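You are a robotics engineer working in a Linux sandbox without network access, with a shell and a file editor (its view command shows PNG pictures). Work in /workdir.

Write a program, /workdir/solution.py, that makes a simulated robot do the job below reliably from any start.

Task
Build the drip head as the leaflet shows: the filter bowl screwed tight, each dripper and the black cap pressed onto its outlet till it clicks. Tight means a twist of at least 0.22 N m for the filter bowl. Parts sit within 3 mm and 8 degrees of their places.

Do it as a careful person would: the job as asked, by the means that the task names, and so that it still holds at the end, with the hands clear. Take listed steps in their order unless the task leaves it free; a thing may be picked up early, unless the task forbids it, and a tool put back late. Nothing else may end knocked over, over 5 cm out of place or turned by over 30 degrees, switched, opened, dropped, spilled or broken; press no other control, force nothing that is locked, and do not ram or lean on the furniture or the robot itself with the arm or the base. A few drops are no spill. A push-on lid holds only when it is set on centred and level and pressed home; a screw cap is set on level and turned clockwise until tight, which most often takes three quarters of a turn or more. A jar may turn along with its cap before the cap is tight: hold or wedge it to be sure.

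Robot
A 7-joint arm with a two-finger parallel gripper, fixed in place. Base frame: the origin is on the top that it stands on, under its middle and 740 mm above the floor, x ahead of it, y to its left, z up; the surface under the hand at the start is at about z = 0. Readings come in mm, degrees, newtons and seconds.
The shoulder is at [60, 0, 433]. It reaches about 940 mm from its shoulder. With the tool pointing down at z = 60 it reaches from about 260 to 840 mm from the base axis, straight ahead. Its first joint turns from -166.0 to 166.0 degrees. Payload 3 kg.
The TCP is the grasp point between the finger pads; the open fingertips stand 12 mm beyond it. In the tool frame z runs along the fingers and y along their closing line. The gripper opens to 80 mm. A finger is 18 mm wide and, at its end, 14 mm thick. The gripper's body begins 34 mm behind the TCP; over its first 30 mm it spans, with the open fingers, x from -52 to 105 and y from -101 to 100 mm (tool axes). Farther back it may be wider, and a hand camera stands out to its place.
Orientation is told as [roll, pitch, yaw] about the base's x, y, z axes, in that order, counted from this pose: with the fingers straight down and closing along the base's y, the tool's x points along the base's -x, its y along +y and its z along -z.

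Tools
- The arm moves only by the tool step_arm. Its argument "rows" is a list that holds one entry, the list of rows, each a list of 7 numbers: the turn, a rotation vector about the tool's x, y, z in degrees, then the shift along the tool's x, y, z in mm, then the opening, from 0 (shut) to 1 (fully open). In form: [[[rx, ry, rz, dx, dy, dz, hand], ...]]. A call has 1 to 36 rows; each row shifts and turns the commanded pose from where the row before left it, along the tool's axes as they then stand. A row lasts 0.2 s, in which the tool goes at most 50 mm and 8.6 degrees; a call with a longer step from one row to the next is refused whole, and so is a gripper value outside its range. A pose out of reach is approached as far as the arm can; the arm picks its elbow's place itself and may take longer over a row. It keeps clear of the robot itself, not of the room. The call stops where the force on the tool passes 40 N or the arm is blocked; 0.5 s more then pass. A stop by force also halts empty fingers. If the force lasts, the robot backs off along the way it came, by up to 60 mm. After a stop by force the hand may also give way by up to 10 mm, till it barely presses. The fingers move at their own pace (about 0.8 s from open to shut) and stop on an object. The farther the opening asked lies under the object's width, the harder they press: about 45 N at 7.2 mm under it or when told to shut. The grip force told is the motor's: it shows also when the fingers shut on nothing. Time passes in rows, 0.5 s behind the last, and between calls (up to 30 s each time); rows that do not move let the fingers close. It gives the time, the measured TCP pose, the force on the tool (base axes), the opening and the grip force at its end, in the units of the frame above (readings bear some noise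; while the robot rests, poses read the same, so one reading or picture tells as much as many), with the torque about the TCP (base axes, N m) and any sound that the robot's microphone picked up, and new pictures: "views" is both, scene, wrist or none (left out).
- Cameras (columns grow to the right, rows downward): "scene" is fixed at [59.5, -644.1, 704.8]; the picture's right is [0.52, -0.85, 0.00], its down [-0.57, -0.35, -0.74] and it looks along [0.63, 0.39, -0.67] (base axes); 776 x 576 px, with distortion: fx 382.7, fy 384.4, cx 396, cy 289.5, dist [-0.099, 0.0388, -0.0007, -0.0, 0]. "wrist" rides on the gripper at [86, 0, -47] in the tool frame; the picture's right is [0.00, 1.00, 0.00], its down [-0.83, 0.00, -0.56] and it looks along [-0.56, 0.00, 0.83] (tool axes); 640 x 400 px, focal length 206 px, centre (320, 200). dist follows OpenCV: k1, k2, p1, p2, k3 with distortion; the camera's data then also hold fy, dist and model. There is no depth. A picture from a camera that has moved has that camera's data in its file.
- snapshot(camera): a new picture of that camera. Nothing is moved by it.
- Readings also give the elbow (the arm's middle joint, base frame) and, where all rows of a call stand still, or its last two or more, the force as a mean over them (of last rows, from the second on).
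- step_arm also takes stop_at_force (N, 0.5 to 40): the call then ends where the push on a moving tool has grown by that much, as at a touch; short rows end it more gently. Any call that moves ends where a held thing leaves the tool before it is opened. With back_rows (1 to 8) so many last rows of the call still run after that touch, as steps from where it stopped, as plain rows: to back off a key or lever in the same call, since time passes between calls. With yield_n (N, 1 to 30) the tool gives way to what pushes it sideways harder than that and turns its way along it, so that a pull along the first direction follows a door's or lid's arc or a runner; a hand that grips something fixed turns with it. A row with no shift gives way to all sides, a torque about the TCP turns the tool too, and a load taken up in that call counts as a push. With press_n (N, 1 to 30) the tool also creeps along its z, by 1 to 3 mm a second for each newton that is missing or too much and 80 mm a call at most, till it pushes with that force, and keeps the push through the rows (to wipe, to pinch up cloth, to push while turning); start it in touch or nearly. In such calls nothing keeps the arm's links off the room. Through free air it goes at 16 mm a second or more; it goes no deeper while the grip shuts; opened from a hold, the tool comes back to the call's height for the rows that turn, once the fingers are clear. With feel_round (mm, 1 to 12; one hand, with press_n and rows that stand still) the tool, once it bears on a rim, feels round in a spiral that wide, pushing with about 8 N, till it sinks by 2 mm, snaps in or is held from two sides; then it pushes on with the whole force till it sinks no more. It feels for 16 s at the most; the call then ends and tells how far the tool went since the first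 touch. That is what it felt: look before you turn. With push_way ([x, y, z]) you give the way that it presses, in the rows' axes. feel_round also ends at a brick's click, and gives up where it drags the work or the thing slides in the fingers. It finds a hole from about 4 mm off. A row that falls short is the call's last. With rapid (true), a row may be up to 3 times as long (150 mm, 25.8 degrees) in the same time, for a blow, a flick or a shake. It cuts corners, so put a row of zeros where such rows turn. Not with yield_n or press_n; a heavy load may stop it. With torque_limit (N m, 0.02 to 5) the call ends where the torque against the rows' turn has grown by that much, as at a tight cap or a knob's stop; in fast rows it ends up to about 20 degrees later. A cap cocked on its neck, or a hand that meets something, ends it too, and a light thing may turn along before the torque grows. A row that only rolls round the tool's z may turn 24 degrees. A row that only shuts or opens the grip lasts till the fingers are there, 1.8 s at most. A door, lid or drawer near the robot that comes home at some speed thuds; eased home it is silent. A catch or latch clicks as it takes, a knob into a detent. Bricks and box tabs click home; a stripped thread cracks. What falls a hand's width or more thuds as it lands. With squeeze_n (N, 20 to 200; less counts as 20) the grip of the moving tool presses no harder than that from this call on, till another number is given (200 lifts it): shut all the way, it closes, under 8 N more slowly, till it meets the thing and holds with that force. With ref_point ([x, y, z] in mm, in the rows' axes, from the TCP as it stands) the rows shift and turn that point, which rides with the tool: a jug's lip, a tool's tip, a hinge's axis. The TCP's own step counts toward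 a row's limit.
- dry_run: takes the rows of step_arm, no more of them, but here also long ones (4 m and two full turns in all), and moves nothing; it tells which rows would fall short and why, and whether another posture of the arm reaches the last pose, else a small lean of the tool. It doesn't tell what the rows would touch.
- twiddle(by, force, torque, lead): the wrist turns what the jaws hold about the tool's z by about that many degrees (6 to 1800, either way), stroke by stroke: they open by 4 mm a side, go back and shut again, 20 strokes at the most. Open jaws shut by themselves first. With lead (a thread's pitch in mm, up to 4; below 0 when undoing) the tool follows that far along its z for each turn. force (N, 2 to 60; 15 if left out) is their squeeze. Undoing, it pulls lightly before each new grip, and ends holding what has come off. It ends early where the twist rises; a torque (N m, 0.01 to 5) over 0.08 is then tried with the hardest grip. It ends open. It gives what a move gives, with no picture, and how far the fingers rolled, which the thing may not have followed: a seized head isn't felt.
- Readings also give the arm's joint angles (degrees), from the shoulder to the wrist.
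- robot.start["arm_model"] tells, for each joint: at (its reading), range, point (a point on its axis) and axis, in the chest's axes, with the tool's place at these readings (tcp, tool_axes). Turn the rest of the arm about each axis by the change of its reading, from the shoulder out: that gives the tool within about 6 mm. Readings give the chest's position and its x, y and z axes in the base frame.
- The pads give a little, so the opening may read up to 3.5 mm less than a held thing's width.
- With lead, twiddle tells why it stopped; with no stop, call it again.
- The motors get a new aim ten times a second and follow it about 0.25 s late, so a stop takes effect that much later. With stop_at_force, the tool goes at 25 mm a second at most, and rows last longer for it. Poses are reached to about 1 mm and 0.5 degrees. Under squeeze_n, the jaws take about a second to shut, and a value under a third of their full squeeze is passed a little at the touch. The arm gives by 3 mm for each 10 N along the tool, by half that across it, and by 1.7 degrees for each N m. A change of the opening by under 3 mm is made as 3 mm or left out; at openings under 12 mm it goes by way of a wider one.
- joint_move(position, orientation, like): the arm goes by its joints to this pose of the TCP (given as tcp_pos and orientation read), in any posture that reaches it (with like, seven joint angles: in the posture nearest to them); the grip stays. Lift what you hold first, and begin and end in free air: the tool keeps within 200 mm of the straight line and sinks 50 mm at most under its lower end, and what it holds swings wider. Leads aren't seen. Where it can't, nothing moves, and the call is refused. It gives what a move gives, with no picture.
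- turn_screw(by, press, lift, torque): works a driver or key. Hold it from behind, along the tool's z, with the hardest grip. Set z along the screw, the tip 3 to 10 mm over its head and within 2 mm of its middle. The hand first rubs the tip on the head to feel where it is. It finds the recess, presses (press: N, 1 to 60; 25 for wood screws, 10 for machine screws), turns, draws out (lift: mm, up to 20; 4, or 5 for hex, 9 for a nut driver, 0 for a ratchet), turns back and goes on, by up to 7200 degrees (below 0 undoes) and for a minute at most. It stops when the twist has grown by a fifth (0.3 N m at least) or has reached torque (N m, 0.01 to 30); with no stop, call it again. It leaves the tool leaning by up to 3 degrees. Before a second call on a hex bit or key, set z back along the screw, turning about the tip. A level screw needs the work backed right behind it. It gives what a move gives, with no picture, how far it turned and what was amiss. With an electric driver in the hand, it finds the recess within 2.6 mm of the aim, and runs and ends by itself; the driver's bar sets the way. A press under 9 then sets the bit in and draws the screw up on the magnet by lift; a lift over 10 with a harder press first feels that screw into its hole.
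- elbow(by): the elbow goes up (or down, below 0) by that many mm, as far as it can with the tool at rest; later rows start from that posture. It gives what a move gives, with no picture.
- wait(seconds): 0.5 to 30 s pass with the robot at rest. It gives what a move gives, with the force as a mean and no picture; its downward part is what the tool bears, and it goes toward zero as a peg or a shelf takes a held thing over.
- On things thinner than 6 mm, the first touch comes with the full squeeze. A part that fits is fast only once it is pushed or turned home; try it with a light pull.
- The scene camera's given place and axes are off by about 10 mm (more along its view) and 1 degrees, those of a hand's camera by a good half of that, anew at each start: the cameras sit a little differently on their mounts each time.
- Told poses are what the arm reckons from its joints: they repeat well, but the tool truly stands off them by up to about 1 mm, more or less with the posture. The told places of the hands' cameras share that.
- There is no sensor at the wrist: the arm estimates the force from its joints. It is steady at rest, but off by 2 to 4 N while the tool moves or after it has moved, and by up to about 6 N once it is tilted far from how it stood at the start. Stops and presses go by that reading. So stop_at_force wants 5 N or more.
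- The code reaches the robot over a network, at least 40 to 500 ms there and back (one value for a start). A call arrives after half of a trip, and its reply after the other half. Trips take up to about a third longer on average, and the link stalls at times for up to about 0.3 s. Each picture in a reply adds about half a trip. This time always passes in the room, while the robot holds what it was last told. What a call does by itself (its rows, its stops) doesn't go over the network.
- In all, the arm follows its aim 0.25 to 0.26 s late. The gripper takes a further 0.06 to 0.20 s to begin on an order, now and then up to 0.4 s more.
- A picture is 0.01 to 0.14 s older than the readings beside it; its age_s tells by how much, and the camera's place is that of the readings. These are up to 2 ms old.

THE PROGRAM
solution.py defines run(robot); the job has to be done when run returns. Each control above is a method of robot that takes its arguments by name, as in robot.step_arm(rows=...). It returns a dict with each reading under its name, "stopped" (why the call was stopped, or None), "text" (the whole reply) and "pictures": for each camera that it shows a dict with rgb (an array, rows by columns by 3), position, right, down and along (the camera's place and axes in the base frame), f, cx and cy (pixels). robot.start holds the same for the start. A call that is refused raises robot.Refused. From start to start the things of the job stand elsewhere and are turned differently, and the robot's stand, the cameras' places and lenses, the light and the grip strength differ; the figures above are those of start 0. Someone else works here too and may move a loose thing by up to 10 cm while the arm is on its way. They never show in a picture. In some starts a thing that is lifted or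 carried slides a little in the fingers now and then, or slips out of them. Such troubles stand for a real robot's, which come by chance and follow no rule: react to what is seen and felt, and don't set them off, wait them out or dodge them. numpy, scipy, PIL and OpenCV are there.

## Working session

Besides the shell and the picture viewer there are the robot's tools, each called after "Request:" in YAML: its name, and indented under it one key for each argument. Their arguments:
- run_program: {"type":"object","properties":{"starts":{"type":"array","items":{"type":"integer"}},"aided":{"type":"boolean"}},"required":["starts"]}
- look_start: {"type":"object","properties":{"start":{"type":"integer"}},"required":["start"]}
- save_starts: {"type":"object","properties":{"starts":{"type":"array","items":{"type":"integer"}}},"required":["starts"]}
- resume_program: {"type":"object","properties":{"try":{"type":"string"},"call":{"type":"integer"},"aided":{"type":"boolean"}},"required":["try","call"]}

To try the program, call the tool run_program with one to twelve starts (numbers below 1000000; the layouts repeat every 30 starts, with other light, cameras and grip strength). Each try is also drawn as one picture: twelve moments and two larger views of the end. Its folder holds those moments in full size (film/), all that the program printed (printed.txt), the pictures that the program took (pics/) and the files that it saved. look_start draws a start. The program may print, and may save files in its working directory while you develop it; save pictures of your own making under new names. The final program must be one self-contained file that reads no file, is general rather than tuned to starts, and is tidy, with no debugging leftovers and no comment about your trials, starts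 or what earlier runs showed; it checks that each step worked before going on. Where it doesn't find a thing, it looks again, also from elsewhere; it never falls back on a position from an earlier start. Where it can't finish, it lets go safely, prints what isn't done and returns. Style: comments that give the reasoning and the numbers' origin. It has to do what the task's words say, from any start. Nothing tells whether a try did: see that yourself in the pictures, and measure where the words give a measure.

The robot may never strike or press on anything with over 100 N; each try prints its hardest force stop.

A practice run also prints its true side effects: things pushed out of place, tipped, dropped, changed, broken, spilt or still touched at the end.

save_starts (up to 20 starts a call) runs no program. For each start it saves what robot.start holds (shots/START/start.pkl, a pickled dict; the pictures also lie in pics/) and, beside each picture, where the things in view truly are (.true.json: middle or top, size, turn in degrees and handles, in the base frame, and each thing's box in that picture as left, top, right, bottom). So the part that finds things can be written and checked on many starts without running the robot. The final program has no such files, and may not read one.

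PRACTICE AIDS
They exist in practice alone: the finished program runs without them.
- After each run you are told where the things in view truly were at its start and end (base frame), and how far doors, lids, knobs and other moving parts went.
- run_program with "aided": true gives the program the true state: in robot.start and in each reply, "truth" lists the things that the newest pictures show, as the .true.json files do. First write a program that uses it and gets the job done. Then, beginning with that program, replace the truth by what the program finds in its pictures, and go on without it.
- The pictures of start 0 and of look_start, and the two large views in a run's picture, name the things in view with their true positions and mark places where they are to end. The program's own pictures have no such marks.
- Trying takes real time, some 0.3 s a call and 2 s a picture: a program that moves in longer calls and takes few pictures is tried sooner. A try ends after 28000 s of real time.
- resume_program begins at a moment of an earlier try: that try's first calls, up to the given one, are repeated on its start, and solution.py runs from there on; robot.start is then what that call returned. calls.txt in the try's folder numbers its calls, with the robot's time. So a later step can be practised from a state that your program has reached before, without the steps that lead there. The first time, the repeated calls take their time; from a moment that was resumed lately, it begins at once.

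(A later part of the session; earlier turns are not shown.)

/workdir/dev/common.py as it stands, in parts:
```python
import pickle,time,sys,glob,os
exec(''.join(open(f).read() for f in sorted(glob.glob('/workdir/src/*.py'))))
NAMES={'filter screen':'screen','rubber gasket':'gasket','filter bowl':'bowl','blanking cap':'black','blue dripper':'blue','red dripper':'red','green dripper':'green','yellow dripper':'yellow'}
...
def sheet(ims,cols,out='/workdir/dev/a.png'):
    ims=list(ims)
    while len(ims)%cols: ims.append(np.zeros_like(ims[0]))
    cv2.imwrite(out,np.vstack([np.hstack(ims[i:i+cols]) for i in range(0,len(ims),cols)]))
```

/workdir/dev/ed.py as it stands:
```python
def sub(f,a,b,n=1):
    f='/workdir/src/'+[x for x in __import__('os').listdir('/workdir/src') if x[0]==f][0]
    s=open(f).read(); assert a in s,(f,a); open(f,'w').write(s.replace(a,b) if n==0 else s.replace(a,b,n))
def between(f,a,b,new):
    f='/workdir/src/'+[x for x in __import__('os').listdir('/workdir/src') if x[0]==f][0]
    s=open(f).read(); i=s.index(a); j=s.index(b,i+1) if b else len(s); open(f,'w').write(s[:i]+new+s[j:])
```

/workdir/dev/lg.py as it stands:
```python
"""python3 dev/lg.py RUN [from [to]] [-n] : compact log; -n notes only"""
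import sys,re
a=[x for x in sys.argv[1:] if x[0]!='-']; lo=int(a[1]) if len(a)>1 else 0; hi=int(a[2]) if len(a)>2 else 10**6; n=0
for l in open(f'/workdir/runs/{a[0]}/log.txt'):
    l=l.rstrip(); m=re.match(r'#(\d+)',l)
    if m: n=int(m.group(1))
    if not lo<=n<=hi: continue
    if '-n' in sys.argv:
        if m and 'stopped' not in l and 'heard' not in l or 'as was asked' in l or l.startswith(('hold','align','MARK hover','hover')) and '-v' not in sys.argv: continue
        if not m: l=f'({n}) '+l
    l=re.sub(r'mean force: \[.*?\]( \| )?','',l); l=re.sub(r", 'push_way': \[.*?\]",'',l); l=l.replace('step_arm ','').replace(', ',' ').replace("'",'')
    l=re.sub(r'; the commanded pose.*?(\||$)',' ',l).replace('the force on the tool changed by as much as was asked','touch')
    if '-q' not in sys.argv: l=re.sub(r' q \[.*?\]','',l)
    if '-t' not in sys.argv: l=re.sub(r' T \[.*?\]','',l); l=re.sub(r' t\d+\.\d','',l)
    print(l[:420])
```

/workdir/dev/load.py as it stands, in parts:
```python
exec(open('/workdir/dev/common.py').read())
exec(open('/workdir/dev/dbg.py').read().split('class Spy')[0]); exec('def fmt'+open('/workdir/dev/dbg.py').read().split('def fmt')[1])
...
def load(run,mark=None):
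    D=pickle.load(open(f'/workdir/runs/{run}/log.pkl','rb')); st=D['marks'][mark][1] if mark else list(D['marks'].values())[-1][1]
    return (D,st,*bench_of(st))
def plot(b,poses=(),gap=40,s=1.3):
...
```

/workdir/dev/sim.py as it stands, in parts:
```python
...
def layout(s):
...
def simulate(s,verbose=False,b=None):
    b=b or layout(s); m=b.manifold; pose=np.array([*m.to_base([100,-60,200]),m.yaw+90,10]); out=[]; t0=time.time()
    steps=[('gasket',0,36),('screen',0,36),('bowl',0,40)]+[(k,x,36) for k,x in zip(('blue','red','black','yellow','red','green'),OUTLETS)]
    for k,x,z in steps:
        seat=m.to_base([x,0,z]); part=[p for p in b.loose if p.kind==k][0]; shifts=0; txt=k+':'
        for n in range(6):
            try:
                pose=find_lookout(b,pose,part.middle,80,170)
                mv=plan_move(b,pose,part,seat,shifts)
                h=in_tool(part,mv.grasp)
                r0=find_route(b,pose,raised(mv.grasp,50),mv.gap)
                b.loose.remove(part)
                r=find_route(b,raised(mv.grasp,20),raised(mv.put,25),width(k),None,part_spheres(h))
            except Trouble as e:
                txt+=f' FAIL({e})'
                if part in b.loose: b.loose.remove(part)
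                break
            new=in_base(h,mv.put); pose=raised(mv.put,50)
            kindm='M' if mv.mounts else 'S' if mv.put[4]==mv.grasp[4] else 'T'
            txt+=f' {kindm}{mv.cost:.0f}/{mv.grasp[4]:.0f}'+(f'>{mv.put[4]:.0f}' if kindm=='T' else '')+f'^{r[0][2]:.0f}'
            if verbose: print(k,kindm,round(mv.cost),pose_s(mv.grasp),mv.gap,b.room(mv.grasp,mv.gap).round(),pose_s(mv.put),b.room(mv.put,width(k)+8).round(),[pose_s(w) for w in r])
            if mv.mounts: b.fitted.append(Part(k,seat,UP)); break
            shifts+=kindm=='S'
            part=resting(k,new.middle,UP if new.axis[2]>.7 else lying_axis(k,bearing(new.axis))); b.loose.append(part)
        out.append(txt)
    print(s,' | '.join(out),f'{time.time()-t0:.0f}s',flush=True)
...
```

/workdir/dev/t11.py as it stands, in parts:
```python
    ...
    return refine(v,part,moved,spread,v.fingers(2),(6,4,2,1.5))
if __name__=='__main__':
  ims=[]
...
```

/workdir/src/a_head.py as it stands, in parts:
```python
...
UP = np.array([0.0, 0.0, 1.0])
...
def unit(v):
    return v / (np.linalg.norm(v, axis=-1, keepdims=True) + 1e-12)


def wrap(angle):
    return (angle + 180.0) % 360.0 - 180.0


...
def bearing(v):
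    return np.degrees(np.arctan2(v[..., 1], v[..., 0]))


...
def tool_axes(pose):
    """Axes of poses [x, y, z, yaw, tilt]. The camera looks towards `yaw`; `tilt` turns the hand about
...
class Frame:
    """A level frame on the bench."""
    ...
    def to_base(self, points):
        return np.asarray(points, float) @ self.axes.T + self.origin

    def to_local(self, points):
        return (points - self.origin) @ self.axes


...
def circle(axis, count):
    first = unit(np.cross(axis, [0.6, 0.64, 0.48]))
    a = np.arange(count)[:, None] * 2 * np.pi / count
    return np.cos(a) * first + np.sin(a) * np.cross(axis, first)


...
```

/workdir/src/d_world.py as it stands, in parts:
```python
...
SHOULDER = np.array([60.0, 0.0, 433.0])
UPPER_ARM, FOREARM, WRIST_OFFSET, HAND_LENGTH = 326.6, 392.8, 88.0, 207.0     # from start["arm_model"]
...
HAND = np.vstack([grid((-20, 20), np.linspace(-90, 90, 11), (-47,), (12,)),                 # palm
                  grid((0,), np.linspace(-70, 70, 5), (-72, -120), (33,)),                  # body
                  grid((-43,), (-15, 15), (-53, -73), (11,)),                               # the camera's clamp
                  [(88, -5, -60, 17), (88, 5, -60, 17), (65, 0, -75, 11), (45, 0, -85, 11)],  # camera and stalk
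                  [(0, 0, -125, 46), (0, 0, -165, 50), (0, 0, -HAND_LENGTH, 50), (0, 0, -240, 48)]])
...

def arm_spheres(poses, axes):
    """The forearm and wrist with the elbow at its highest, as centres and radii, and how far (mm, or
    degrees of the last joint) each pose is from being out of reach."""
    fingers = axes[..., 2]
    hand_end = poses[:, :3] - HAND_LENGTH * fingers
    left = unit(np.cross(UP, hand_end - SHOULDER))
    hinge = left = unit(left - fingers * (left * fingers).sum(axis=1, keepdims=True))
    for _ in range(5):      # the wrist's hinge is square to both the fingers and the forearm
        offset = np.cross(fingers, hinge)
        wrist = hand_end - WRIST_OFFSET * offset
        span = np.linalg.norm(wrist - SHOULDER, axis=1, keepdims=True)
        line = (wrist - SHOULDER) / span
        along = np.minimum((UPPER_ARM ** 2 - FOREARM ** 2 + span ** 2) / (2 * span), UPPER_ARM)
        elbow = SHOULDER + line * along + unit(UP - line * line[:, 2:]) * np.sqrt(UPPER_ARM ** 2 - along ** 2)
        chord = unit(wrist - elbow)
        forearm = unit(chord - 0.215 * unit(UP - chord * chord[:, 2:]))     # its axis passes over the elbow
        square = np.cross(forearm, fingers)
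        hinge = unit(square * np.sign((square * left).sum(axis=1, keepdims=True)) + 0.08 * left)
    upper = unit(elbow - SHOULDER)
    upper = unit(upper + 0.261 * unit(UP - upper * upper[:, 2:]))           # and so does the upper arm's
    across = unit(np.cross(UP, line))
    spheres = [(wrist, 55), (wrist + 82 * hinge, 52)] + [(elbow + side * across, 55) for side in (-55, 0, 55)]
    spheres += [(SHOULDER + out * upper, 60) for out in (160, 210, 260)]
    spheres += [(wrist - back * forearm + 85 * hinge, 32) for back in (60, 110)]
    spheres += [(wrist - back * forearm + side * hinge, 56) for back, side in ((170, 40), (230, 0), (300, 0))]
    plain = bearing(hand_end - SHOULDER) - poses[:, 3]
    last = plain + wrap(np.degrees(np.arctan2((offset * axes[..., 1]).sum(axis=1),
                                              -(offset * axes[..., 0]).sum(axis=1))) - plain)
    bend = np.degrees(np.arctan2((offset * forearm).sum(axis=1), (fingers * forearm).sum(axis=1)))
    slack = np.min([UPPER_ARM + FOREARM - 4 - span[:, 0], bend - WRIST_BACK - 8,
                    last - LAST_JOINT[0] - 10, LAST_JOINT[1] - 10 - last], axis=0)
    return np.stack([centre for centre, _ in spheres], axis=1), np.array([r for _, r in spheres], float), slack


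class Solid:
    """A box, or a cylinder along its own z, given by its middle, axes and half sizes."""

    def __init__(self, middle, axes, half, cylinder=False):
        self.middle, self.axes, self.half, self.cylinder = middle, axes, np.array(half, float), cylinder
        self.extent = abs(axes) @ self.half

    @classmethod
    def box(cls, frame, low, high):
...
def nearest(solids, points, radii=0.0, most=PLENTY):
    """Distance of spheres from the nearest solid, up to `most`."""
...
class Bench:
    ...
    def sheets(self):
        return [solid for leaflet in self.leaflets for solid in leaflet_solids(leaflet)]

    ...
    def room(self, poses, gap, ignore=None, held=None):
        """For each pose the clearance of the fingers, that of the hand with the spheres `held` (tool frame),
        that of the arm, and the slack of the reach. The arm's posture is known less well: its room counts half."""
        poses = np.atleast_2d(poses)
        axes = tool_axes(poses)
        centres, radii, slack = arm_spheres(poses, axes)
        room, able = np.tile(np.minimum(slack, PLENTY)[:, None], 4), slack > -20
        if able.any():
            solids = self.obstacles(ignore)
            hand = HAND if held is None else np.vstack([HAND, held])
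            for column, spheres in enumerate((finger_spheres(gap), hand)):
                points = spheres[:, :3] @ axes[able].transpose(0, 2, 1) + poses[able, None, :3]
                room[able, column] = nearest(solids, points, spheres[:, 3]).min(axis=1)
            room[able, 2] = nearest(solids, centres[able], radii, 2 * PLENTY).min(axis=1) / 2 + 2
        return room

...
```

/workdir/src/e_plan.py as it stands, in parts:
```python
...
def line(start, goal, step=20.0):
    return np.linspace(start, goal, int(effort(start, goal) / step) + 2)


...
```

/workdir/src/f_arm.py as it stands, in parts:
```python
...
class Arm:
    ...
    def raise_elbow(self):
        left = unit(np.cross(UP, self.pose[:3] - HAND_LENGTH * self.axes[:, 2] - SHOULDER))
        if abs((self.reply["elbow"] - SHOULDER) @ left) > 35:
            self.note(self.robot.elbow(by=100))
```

```bash
cd /workdir && for s in 4 7 3 6; do echo start $s; python3 dev/lg.py 030_start$s | grep squeeze | sed 's/.*squeeze_n: 20.0}//; s/\] \[.*gap/] gap/; s/stops.*//' | head -6 | tr '\n' ';'; echo; done; for s in 2 3 6 8; do python3 dev/lg.py 032_start$s | grep -m1 squeeze; done; python3 - <<'EOF'
import pickle,numpy as np
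for s in (2,3,6,8):
    D=pickle.load(open(f'/workdir/runs/032_start{s}/log.pkl','rb')); out=[]
    for i,e in enumerate(D['log'][:24]):
        g=[t for t in e['truth'] if 'gasket' in t['name']]
        if g and g[0]['centre'][2]>20:
            t=g[0]; d=np.array(t['centre'])-e['p']
            out.append(f"{i}:z{t['centre'][2]:.0f} dz{d[2]:.1f} t{t['tilt']:.0f} g{e['gap']:.0f}")
    print(s,' | '.join(out[:8]))
D=pickle.load(open(f'/workdir/runs/032_start6/log.pkl','rb'))
print([(e['n'],[t['centre'][:2] for t in e['truth'] if 'leaflet' in t['name'] and t['centre'][1]<400]) for e in D['log']])
EOF
```

```text
start 4
 [675.5 -124.2 22.7] gap 6.4 20.0 ; [609.8 -97.6 13.6] gap 6.2 35.9 ; [609.6 -97.7 13.7] gap 6.2 25.8 ; [608.6 -93.9 13.5] gap 6.2 26.5 ; [610.3 -97.3 14.0] gap 6.2 37.1 ; [610.6 -98.3 13.4] gap 6.3 23.9 ;
start 7
 [763.0 -205.3 23.0] gap 6.7 10.7 ;
start 3
 [768.6 -172.3 22.8] gap 6.7 13.6 ; [700.1 -15.4 13.2] gap 6.4 22.3 ; [698.8 -16.3 14.0] gap 6.4 21.9 ; [698.3 -17.1 13.8] gap 6.1 22.3 ; [738.5 25.9 13.4] gap 6.4 21.3 ; [698.1 -16.4 13.7] gap 6.4 21.0 ;
start 6
 [801.8 -41.9 22.8] gap 6.4 21.4 ; [711.3 50.3 13.5] gap 6.2 25.0 ; [712.7 -29.9 13.8] gap 6.2 24.8 ; [725.5 -24.3 13.3] gap 6.2 25.1 ; [690.3 -56.3 13.4] gap 6.2 24.0 ; [688.3 -58.0 13.2] gap 6.2 24.3 ;
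#47 1 {squeeze_n: 20.0} [833.0 -58.1 24.5] [0.0 4.0 -176.5] F [0.3 -0.9 1.4] gap 6.3 21.1 
#40 1 {squeeze_n: 20.0} [745.5 -197.5 24.3] [-0.1 -0.3 -4.1] F [0.0 -1.2 0.8] gap 6.1 20.8 
#45 1 {squeeze_n: 20.0} [798.9 -40.9 24.5] [0.0 0.1 97.2] F [-0.4 -0.2 -0.4] gap 6.2 20.5 
#58 1 {squeeze_n: 20.0} [736.8 -21.8 24.1] [0.2 -0.1 176.0] F [1.0 1.8 0.3] gap 6.0 26.6 
2 14:z63 dz-12.3 t0 g6 | 15:z56 dz-11.9 t0 g6 | 16:z51 dz-12.7 t0 g6 | 17:z51 dz-37.4 t0 g16 | 18:z38 dz-28.6 t0 g49 | 19:z38 dz-30.0 t0 g49 | 20:z38 dz-96.1 t0 g49 | 21:z38 dz-52.8 t0 g40
3 13:z63 dz-11.9 t0 g6 | 14:z56 dz-11.7 t0 g6 | 15:z51 dz-12.0 t0 g6 | 16:z51 dz-36.9 t2 g16 | 17:z38 dz-26.8 t0 g49 | 18:z38 dz-34.5 t0 g49 | 19:z38 dz-96.4 t0 g49 | 20:z38 dz-52.5 t0 g40
6 13:z62 dz-13.4 t2 g6 | 14:z55 dz-12.7 t2 g6 | 15:z50 dz-13.2 t2 g6 | 16:z50 dz-36.6 t2 g16 | 17:z42 dz-27.0 t1 g49 | 18:z38 dz-34.7 t0 g49 | 19:z38 dz-30.1 t0 g49 | 20:z38 dz-95.2 t0 g49
8 15:z63 dz-12.0 t0 g6 | 16:z55 dz-11.4 t0 g6 | 17:z51 dz-11.6 t0 g6 | 18:z49 dz-38.5 t7 g16 | 19:z38 dz-33.9 t0 g49 | 20:z38 dz-31.5 t0 g49 | 21:z38 dz-95.8 t0 g49 | 22:z38 dz-52.4 t0 g40
[(3, [[426.0, 225.0]]), (5, [[426.0, 225.0]]), (7, []), (9, []), (11, [[426.0, 225.0]]), (13, [[426.0, 225.0]]), (15, [[426.0, 225.0]]), (19, [[426.0, 225.0]]), (23, [[426.0, 225.0]]), (25, [[426.0, 225.0]]), (29, [[426.0, 225.0]]), (33, [[426.0, 225.0]]), (37, []), (48, [[426.0, 225.0]]), (50, [[426.0, 225.0]]), (57, [[426.0, 225.0]]), (60, [[426.0, 225.0]]), (66, [[426.0, 225.0]]), (72, [[426.0, 225.0]]), (78, [[426.0, 225.0]]), (80, []), (84, []), (91, [[426.0, 225.0]]), (93, [[425.0, 225.0]]), (98, [[418.0, 224.0]]), (102, [[418.0, 224.0]]), (106, [[418.0, 224.0]])]Traceback (most recent call last):
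  File "/workdir/dev/lg.py", line 15, in <module>
    print(l[:420])
    ~~~~~^^^^^^^^^
BrokenPipeError: [Errno 32] Broken pipe
Traceback (most recent call last):
  File "/workdir/dev/lg.py", line 15, in <module>
    print(l[:420])
    ~~~~~^^^^^^^^^
BrokenPipeError: [Errno 32] Broken pipe
Traceback (most recent call last):
  File "/workdir/dev/lg.py", line 15, in <module>
    print(l[:420])
    ~~~~~^^^^^^^^^
BrokenPipeError: [Errno 32] Broken pipe
```

```bash
cd /workdir && python3 dev/lg.py 032_start8 60 86 | cut -c1-200; python3 dev/lg.py 032_start6 56 72 -q| cut -c1-200
```

```text
#60 15  [553.7 132.5 74.9] [-0.2 0.2 177.2] F [-0.2 0.8 1.8] gap 6.0 17.0 
#61 elbow  {by: 100} [553.7 132.5 75.0] [-0.2 0.2 177.2] F [-0.2 1.0 1.7] gap 6.0 17.2 out of reach approached as far as the arm can: row 1
#62 snap 15
hold [ 0.4 24.8 14.1] [-0.002  0.    -1.   ] -> [-1.4 25.  14.5] [-0.008  0.002 -1.   ] 0.64
align [-0.6  0.6 -0. ] 126 [ 1.1  0.5 -7.9  0.1 -0.7]
#63 3  [554.3 132.8 66.4] [0.2 -0.4 177.2] F [0.9 0.4 1.0] gap 6.0 17.1 
#64 snap 16
hold [-1.4 25.  14.5] [-0.008  0.002 -1.   ] -> [-0.8 25.2 14.5] [-0.014 -0.006 -1.   ] 0.65
align [-0.7  0.3 -0.2] 111 [ 0.1  0.2  0.4  0.1 -0.4]
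#65 2  [554.6 133.5 67.0] [0.2 -0.4 177.2] F [2.5 0.2 0.1] gap 6.0 17.4
#66 2  [554.6 133.4 66.9] [0.2 -0.4 177.2] F [2.7 0.4 0.1] gap 6.0 17.2
#67 2  [554.3 132.3 67.0] [0.2 -0.4 177.2] F [2.7 0.9 -0.5] gap 6.0 16.8
#68 2  [554.5 133.5 66.9] [0.2 -0.4 177.2] F [3.3 2.3 0.2] gap 6.0 17.3
#69 2  [554.5 133.5 66.9] [0.2 -0.4 177.2] F [3.3 2.3 0.3] gap 6.0 16.9
MARK hover_gasket_0 call 69
#70 6 {stop_at_force: 5.0} [554.8 132.7 62.6] [-0.3 -0.3 177.2] F [0.3 1.7 1.1] gap 6.2 17.2 stopped in row 6: touch 
#71 snap 17
#72 1  [554.7 132.5 62.7] [-0.3 -0.3 177.2] F [0.5 1.8 0.0] gap 16.1 0.1 
#73 2  [554.1 132.9 87.5] [0.3 -0.4 177.3] F [-0.3 0.0 -0.3] gap 16.1 0.1
#74 snap 18
#75 1  [554.2 133.0 87.4] [0.2 -0.4 177.3] F [-0.4 0.1 -0.4] gap 49.0 0.1 
#76 5  [552.2 107.8 68.2] [-0.1 -0.1 177.3] F [1.1 2.4 -0.1] gap 49.0 0.0 
#77 elbow  {by: 100} [552.2 107.8 68.2] [-0.1 -0.1 177.3] F [1.0 2.6 -0.1] gap 49.0 0.0 out of reach approached as far as the arm can: row 1
#78 12 {press_n: 10.0} [552.6 108.3 60.6] [-0.3 0.3 177.6] F [1.1 1.8 9.6] gap 48.8 0.0 
#79 12 {press_n: 16.0} [552.2 107.9 52.4] [0.0 -0.1 -177.7] F [-0.9 0.5 0.7] gap 49.0 0.0 stops so far: 1 the hardest at 72 N | stopped in row 10: the force on the tool passed its limit at 72 N (the r
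#80 2  [552.8 108.3 71.9] [0.1 -0.1 -177.7] F [0.8 1.0 -0.8] gap 49.0 0.1 stops so far: 1 the hardest at 72 N
gasket height 3.9
#81 snap 19
#82 11  [552.9 107.9 92.0] [-0.2 -0.2 135.1] F [1.9 0.6 0.5] gap 49.0 0.0 stops so far: 1 the hardest at 72 N
#83 11  [551.8 107.5 68.6] [-0.1 0.0 87.2] F [1.1 2.8 2.0] gap 49.0 0.1 stops so far: 1 the hardest at 72 N
#84 12 {press_n: 10.0} [553.1 107.2 52.1] [-0.1 0.0 87.6] F [0.9 1.0 9.2] gap 49.0 0.0 stops so far: 1 the hardest at 72 N
#85 2  [551.8 108.1 69.5] [0.0 0.0 87.4] F [1.9 1.3 0.2] gap 49.0 0.2 stops so far: 1 the hardest at 72 N
gasket height 3.6
#86 snap 20
MARK step1 call 86
#56 6 {stop_at_force: 5.0} [601.2 89.9 63.2] [0.2 -0.5 99.5] F [-1.4 1.7 2.9] gap 6.2 20.2 q [2 42 6 121 -12 17 -82]
#57 snap 15
#58 1  [601.0 89.9 62.7] [0.2 -0.4 99.5] F [-1.1 2.0 1.6] gap 16.1 0.1 q [2 42 6 121 -12 17 -82] 
#59 2  [600.1 89.8 86.6] [-0.2 -0.3 99.5] F [-0.1 0.4 -0.5] gap 16.1 0.0 q [1 38 6 124 -12 19 -82]
#60 snap 16
#61 1  [600.1 89.8 86.6] [-0.2 -0.3 99.5] F [-0.2 0.4 -0.6] gap 49.0 0.0 q [1 38 6 124 -12 19 -82] 
#62 5  [625.3 95.8 68.7] [0.0 -0.3 100.0] F [-1.6 0.6 0.6] gap 49.0 0.1 q [2 43 6 117 -12 20 -82] 
#63 12 {press_n: 10.0} [626.7 96.4 63.3] [-0.2 -0.2 100.3] F [-1.2 1.1 10.3] gap 49.0 0.1 q [2 44 6 116 -13 20 -82] 
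#64 12 {press_n: 16.0} [627.8 96.2 56.9] [-0.7 -0.3 100.3] F [-1.3 1.8 15.8] gap 49.2 0.6 q [2 45 6 116 -13 19 -82] 
#65 2  [625.1 95.7 69.0] [0.5 0.0 99.9] F [0.4 1.4 1.3] gap 49.0 0.0 q [2 43 7 116 -13 21 -81]
gasket height 8.4
#66 snap 17
#67 11  [625.1 95.8 89.3] [0.2 -0.3 54.6] F [-0.6 -0.8 -0.5] gap 49.0 0.1 q [9 40 0 118 1 22 -46] 
#68 11  [624.5 95.5 68.7] [-0.1 0.1 9.7] F [-0.6 1.4 -0.1] gap 49.0 0.1 q [18 43 -7 117 14 21 -10] 
#69 12 {press_n: 10.0} [627.4 96.2 56.4] [-0.2 -0.2 9.8] F [1.1 2.0 9.7] gap 49.0 0.1 q [18 45 -7 115 14 20 -10] 
#70 12 {press_n: 16.0} [627.1 96.2 52.5] [-0.1 0.0 14.4] F [-0.2 1.5 6.1] gap 49.0 0.0 q [17 46 -6 115 12 20 -13] stops so far: 1 the hardest at 52 N | stopped in row 10: the force on the tool passed 
#71 2  [627.7 96.1 72.7] [0.0 -0.1 14.3] F [0.0 1.0 -0.5] gap 49.0 0.1 q [17 43 -6 116 12 21 -13] stops so far: 1 the hardest at 52 N
gasket height 4.0
#72 snap 18
```

```bash
cd /workdir && python3 dev/lg.py 032_start6 88 98 -q| cut -c1-200; cat > dev/t14.py <<'EOF'
exec(open('/workdir/dev/load.py').read())
D,st,b,lens=load('032_start6','step1')
print([(l.origin.round(1),round(l.yaw,1)) for l in b.leaflets], Frame(426,225,93).to_base([0,-96.5,0]))
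print([t for t in D['log'][20]['truth']+D['log'][18]['truth'] if 'leaflet' in t['name']][:1])
for p in ([625.3,94.7,82.2,159.5,20],[625.3,94.7,100,159.5,20],[625.3,94.7,127,159.5,20]):
    p=np.array([p]); ax=tool_axes(p); c,r,s=arm_spheres(p,ax)
    print(b.room(p,26.).round(1), nearest(b.sheets(),c,r,200.).round(0), nearest(b.sheets(),HAND[:,:3]@ax[0].T+p[0,:3],HAND[:,3],200.)[-12:].round(0))
print(pickle.load(open('/workdir/shots/0/start.pkl','rb'))['arm_model'])
EOF
OMP_NUM_THREADS=1 python3 dev/t14.py
```

```text
#88 2  [851.7 -104.0 66.6] [-0.1 19.9 157.6] F [-0.9 2.0 0.6] gap 23.9 17.7 q [-8 71 0 66 -13 24 -154] stops so far: 1 the hardest at 52 N
#89 19  [626.4 95.0 105.9] [0.0 20.2 159.2] F [-0.2 1.1 0.2] gap 23.7 17.7 q [29 40 -20 128 -20 -2 -124] stops so far: 1 the hardest at 52 N
#90 elbow  {by: 100} [626.5 95.0 106.0] [0.0 20.2 159.2] F [-0.2 1.2 0.1] gap 23.7 17.8 q [29 40 -20 128 -20 -2 -124] out of reach approached as far as the arm can: row 1 | stops so far: 1 the hardest
#91 snap 22
hold [-16.6  -0.2  43.2] [ 0.34  0.   -0.94] -> [-17.1  -0.2  42.7] [ 0.355  0.    -0.935] 0.35
align [-0.4  0.2  0.1] 212 [-0.9 -0.5 -6.3  0.3  0.6]
#92 3  [625.7 94.3 99.9] [-0.1 20.7 159.7] F [-1.5 1.0 0.4] gap 23.7 18.4 q [29 41 -20 128 -21 -4 -123] the forearm leant on something up to 6 N | stops so far: 1 the hardest at 52 N
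#93 snap 23
hold [-17.1  -0.2  42.7] [ 0.355  0.    -0.935] -> [-16.9  -0.2  42.9] [ 0.355  0.    -0.935] 0.34
align [-0.2  0.4  0.2] 204 [-0.1  0.5  0.  -0.2  0.1]
MARK hover_screen_0 call 93
#94 14 {stop_at_force: 6.0} [626.2 94.5 81.9] [0.4 20.8 159.8] F [-0.7 1.1 0.5] gap 23.7 18.0 q [30 44 -21 126 -20 -5 -122] the forearm leant on something up to 11 N | stops so far: 1 the hardest at 5
screen foot 35.8
#95 1  [626.2 94.5 81.9] [0.4 20.8 159.8] F [-0.7 1.2 -0.1] gap 35.9 0.0 q [30 44 -21 126 -20 -5 -122] stops so far: 1 the hardest at 52 N
#96 3  [625.7 94.1 126.9] [-0.1 20.7 159.7] F [-0.7 1.9 0.0] gap 35.9 0.1 q [29 36 -20 129 -22 -1 -123] stops so far: 1 the hardest at 52 N
MARK step2 call 96
#97 12  [644.6 171.1 129.4] [0.0 15.1 146.4] F [-0.2 1.7 0.8] gap 35.9 0.1 q [31 38 -14 118 -13 16 -113] stops so far: 1 the hardest at 52 N
#98 snap 24
TROUBLE no way to take the bowl part
[(array([521.3, 228.4,   0. ]), 92.9), (array([480.4, 722.8,   0. ]), 93.1)] [522.3677501  230.05041978   0.        ]
[{'name': 'leaflet', 'centre': [426.0, 225.0, 133.0], 'size': [420.0, 193.0, 265.0], 'yaw': 93.0, 'tilt': 0, 'foot_top_z': [0.0, 265.0]}]
[[17.7 30.  32.  30. ]] [[ 62. 123. 200. 200. 200. 200. 200. 200. 159. 173. 151. 178. 200.]] [ 87.  91.  77.  81. 200. 196. 186. 169. 101. 105. 113. 122.]
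[[30.  30.  -6.2 -8. ]] [[ 59. -16. 200. 200. 200. 200. 200. 200.  14.  46.  97. 170. 200.]] [ 96. 100.  86.  90. 200. 200. 195. 178. 110. 114. 122. 131.]
[[30.  30.  19.7 30. ]] [[ 96.  35. 200. 200. 200. 200. 200. 200.  69. 102. 148. 200. 200.]] [110. 114. 100. 103. 200. 200. 200. 192. 123. 127. 136. 144.]
{'at': [50.15, 5.26, -0.14, 132.24, 0.02, 42.52, 49.98], 'range': [[-164.0, 164.0], [-99.0, 99.0], [-164.0, 164.0], [6.0, 174.0], [-164.0, 164.0], [-33.0, 179.0], [-209.0, 119.0]], 'point': [[60.0, 0.0, 0.0], [60.0, 0.0, 0.0], [78.6, 22.2, 314.7], [131.3, 85.2, 307.1], [337.2, 330.5, 79.8], [337.2, 330.5, 79.8], [393.7, 397.9, -27.2]], 'axis': [[0.0, 0.0, 1.0], [-0.7678, 0.6407, 0.0], [0.0587, 0.0704, 0.9958], [-0.7662, 0.6426, -0.0002], [0.4343, 0.5176, -0.7372], [-0.7661, 0.6427, 0.0], [-0.0002, -0.0002, -1.0]], 'slides': [False, False, False, False, False, False, False], 'tcp': [393.7, 397.9, -127.2], 'tool_axes': [[-1.0, -0.0003, 0.0002], [-0.0003, 1.0, -0.0002], [-0.0002, -0.0002, -1.0]]}
```

View /workdir/runs/032_start6/film.png

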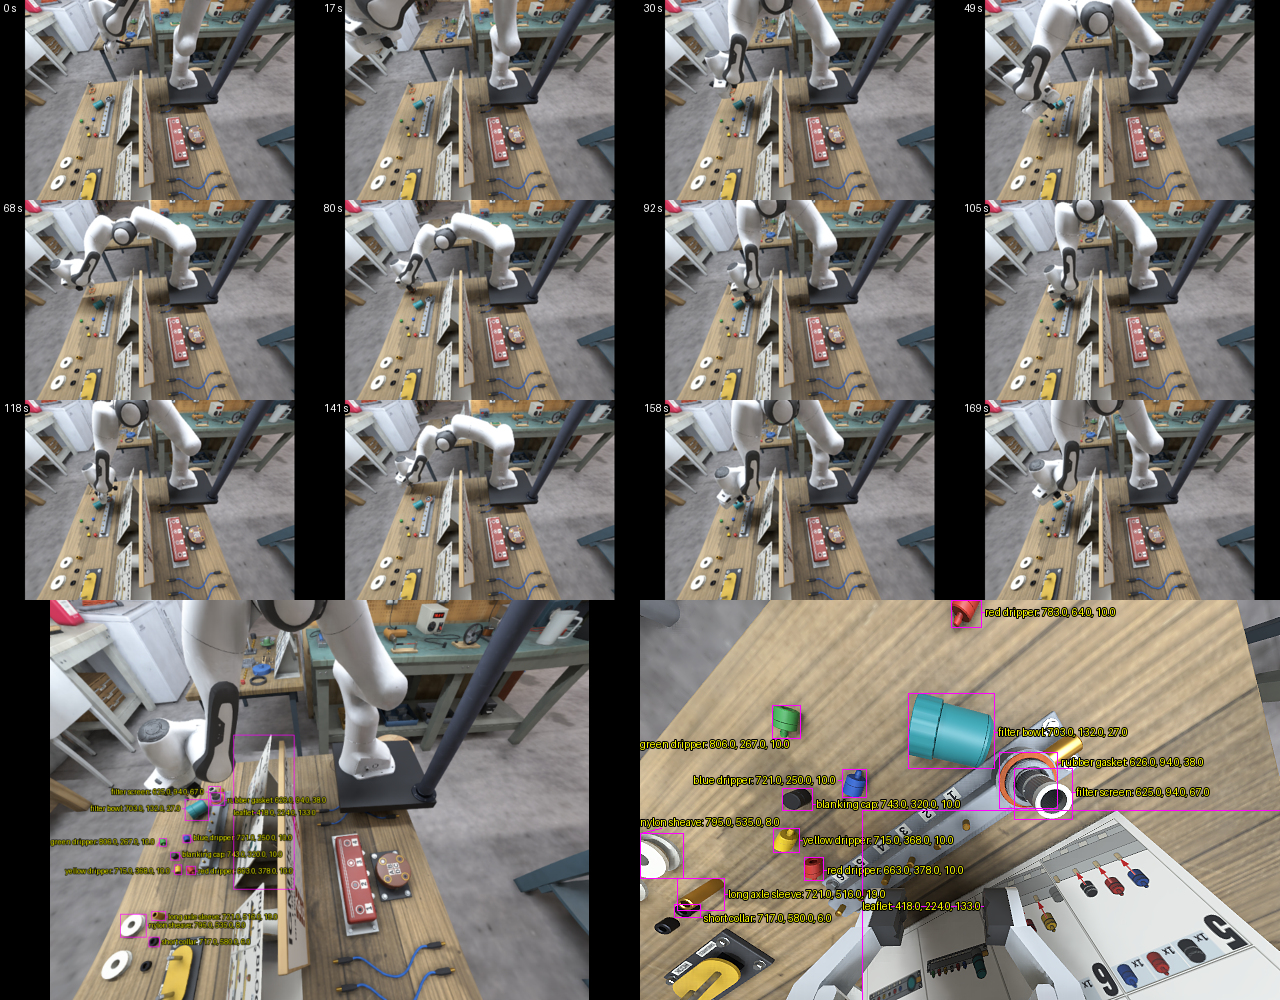

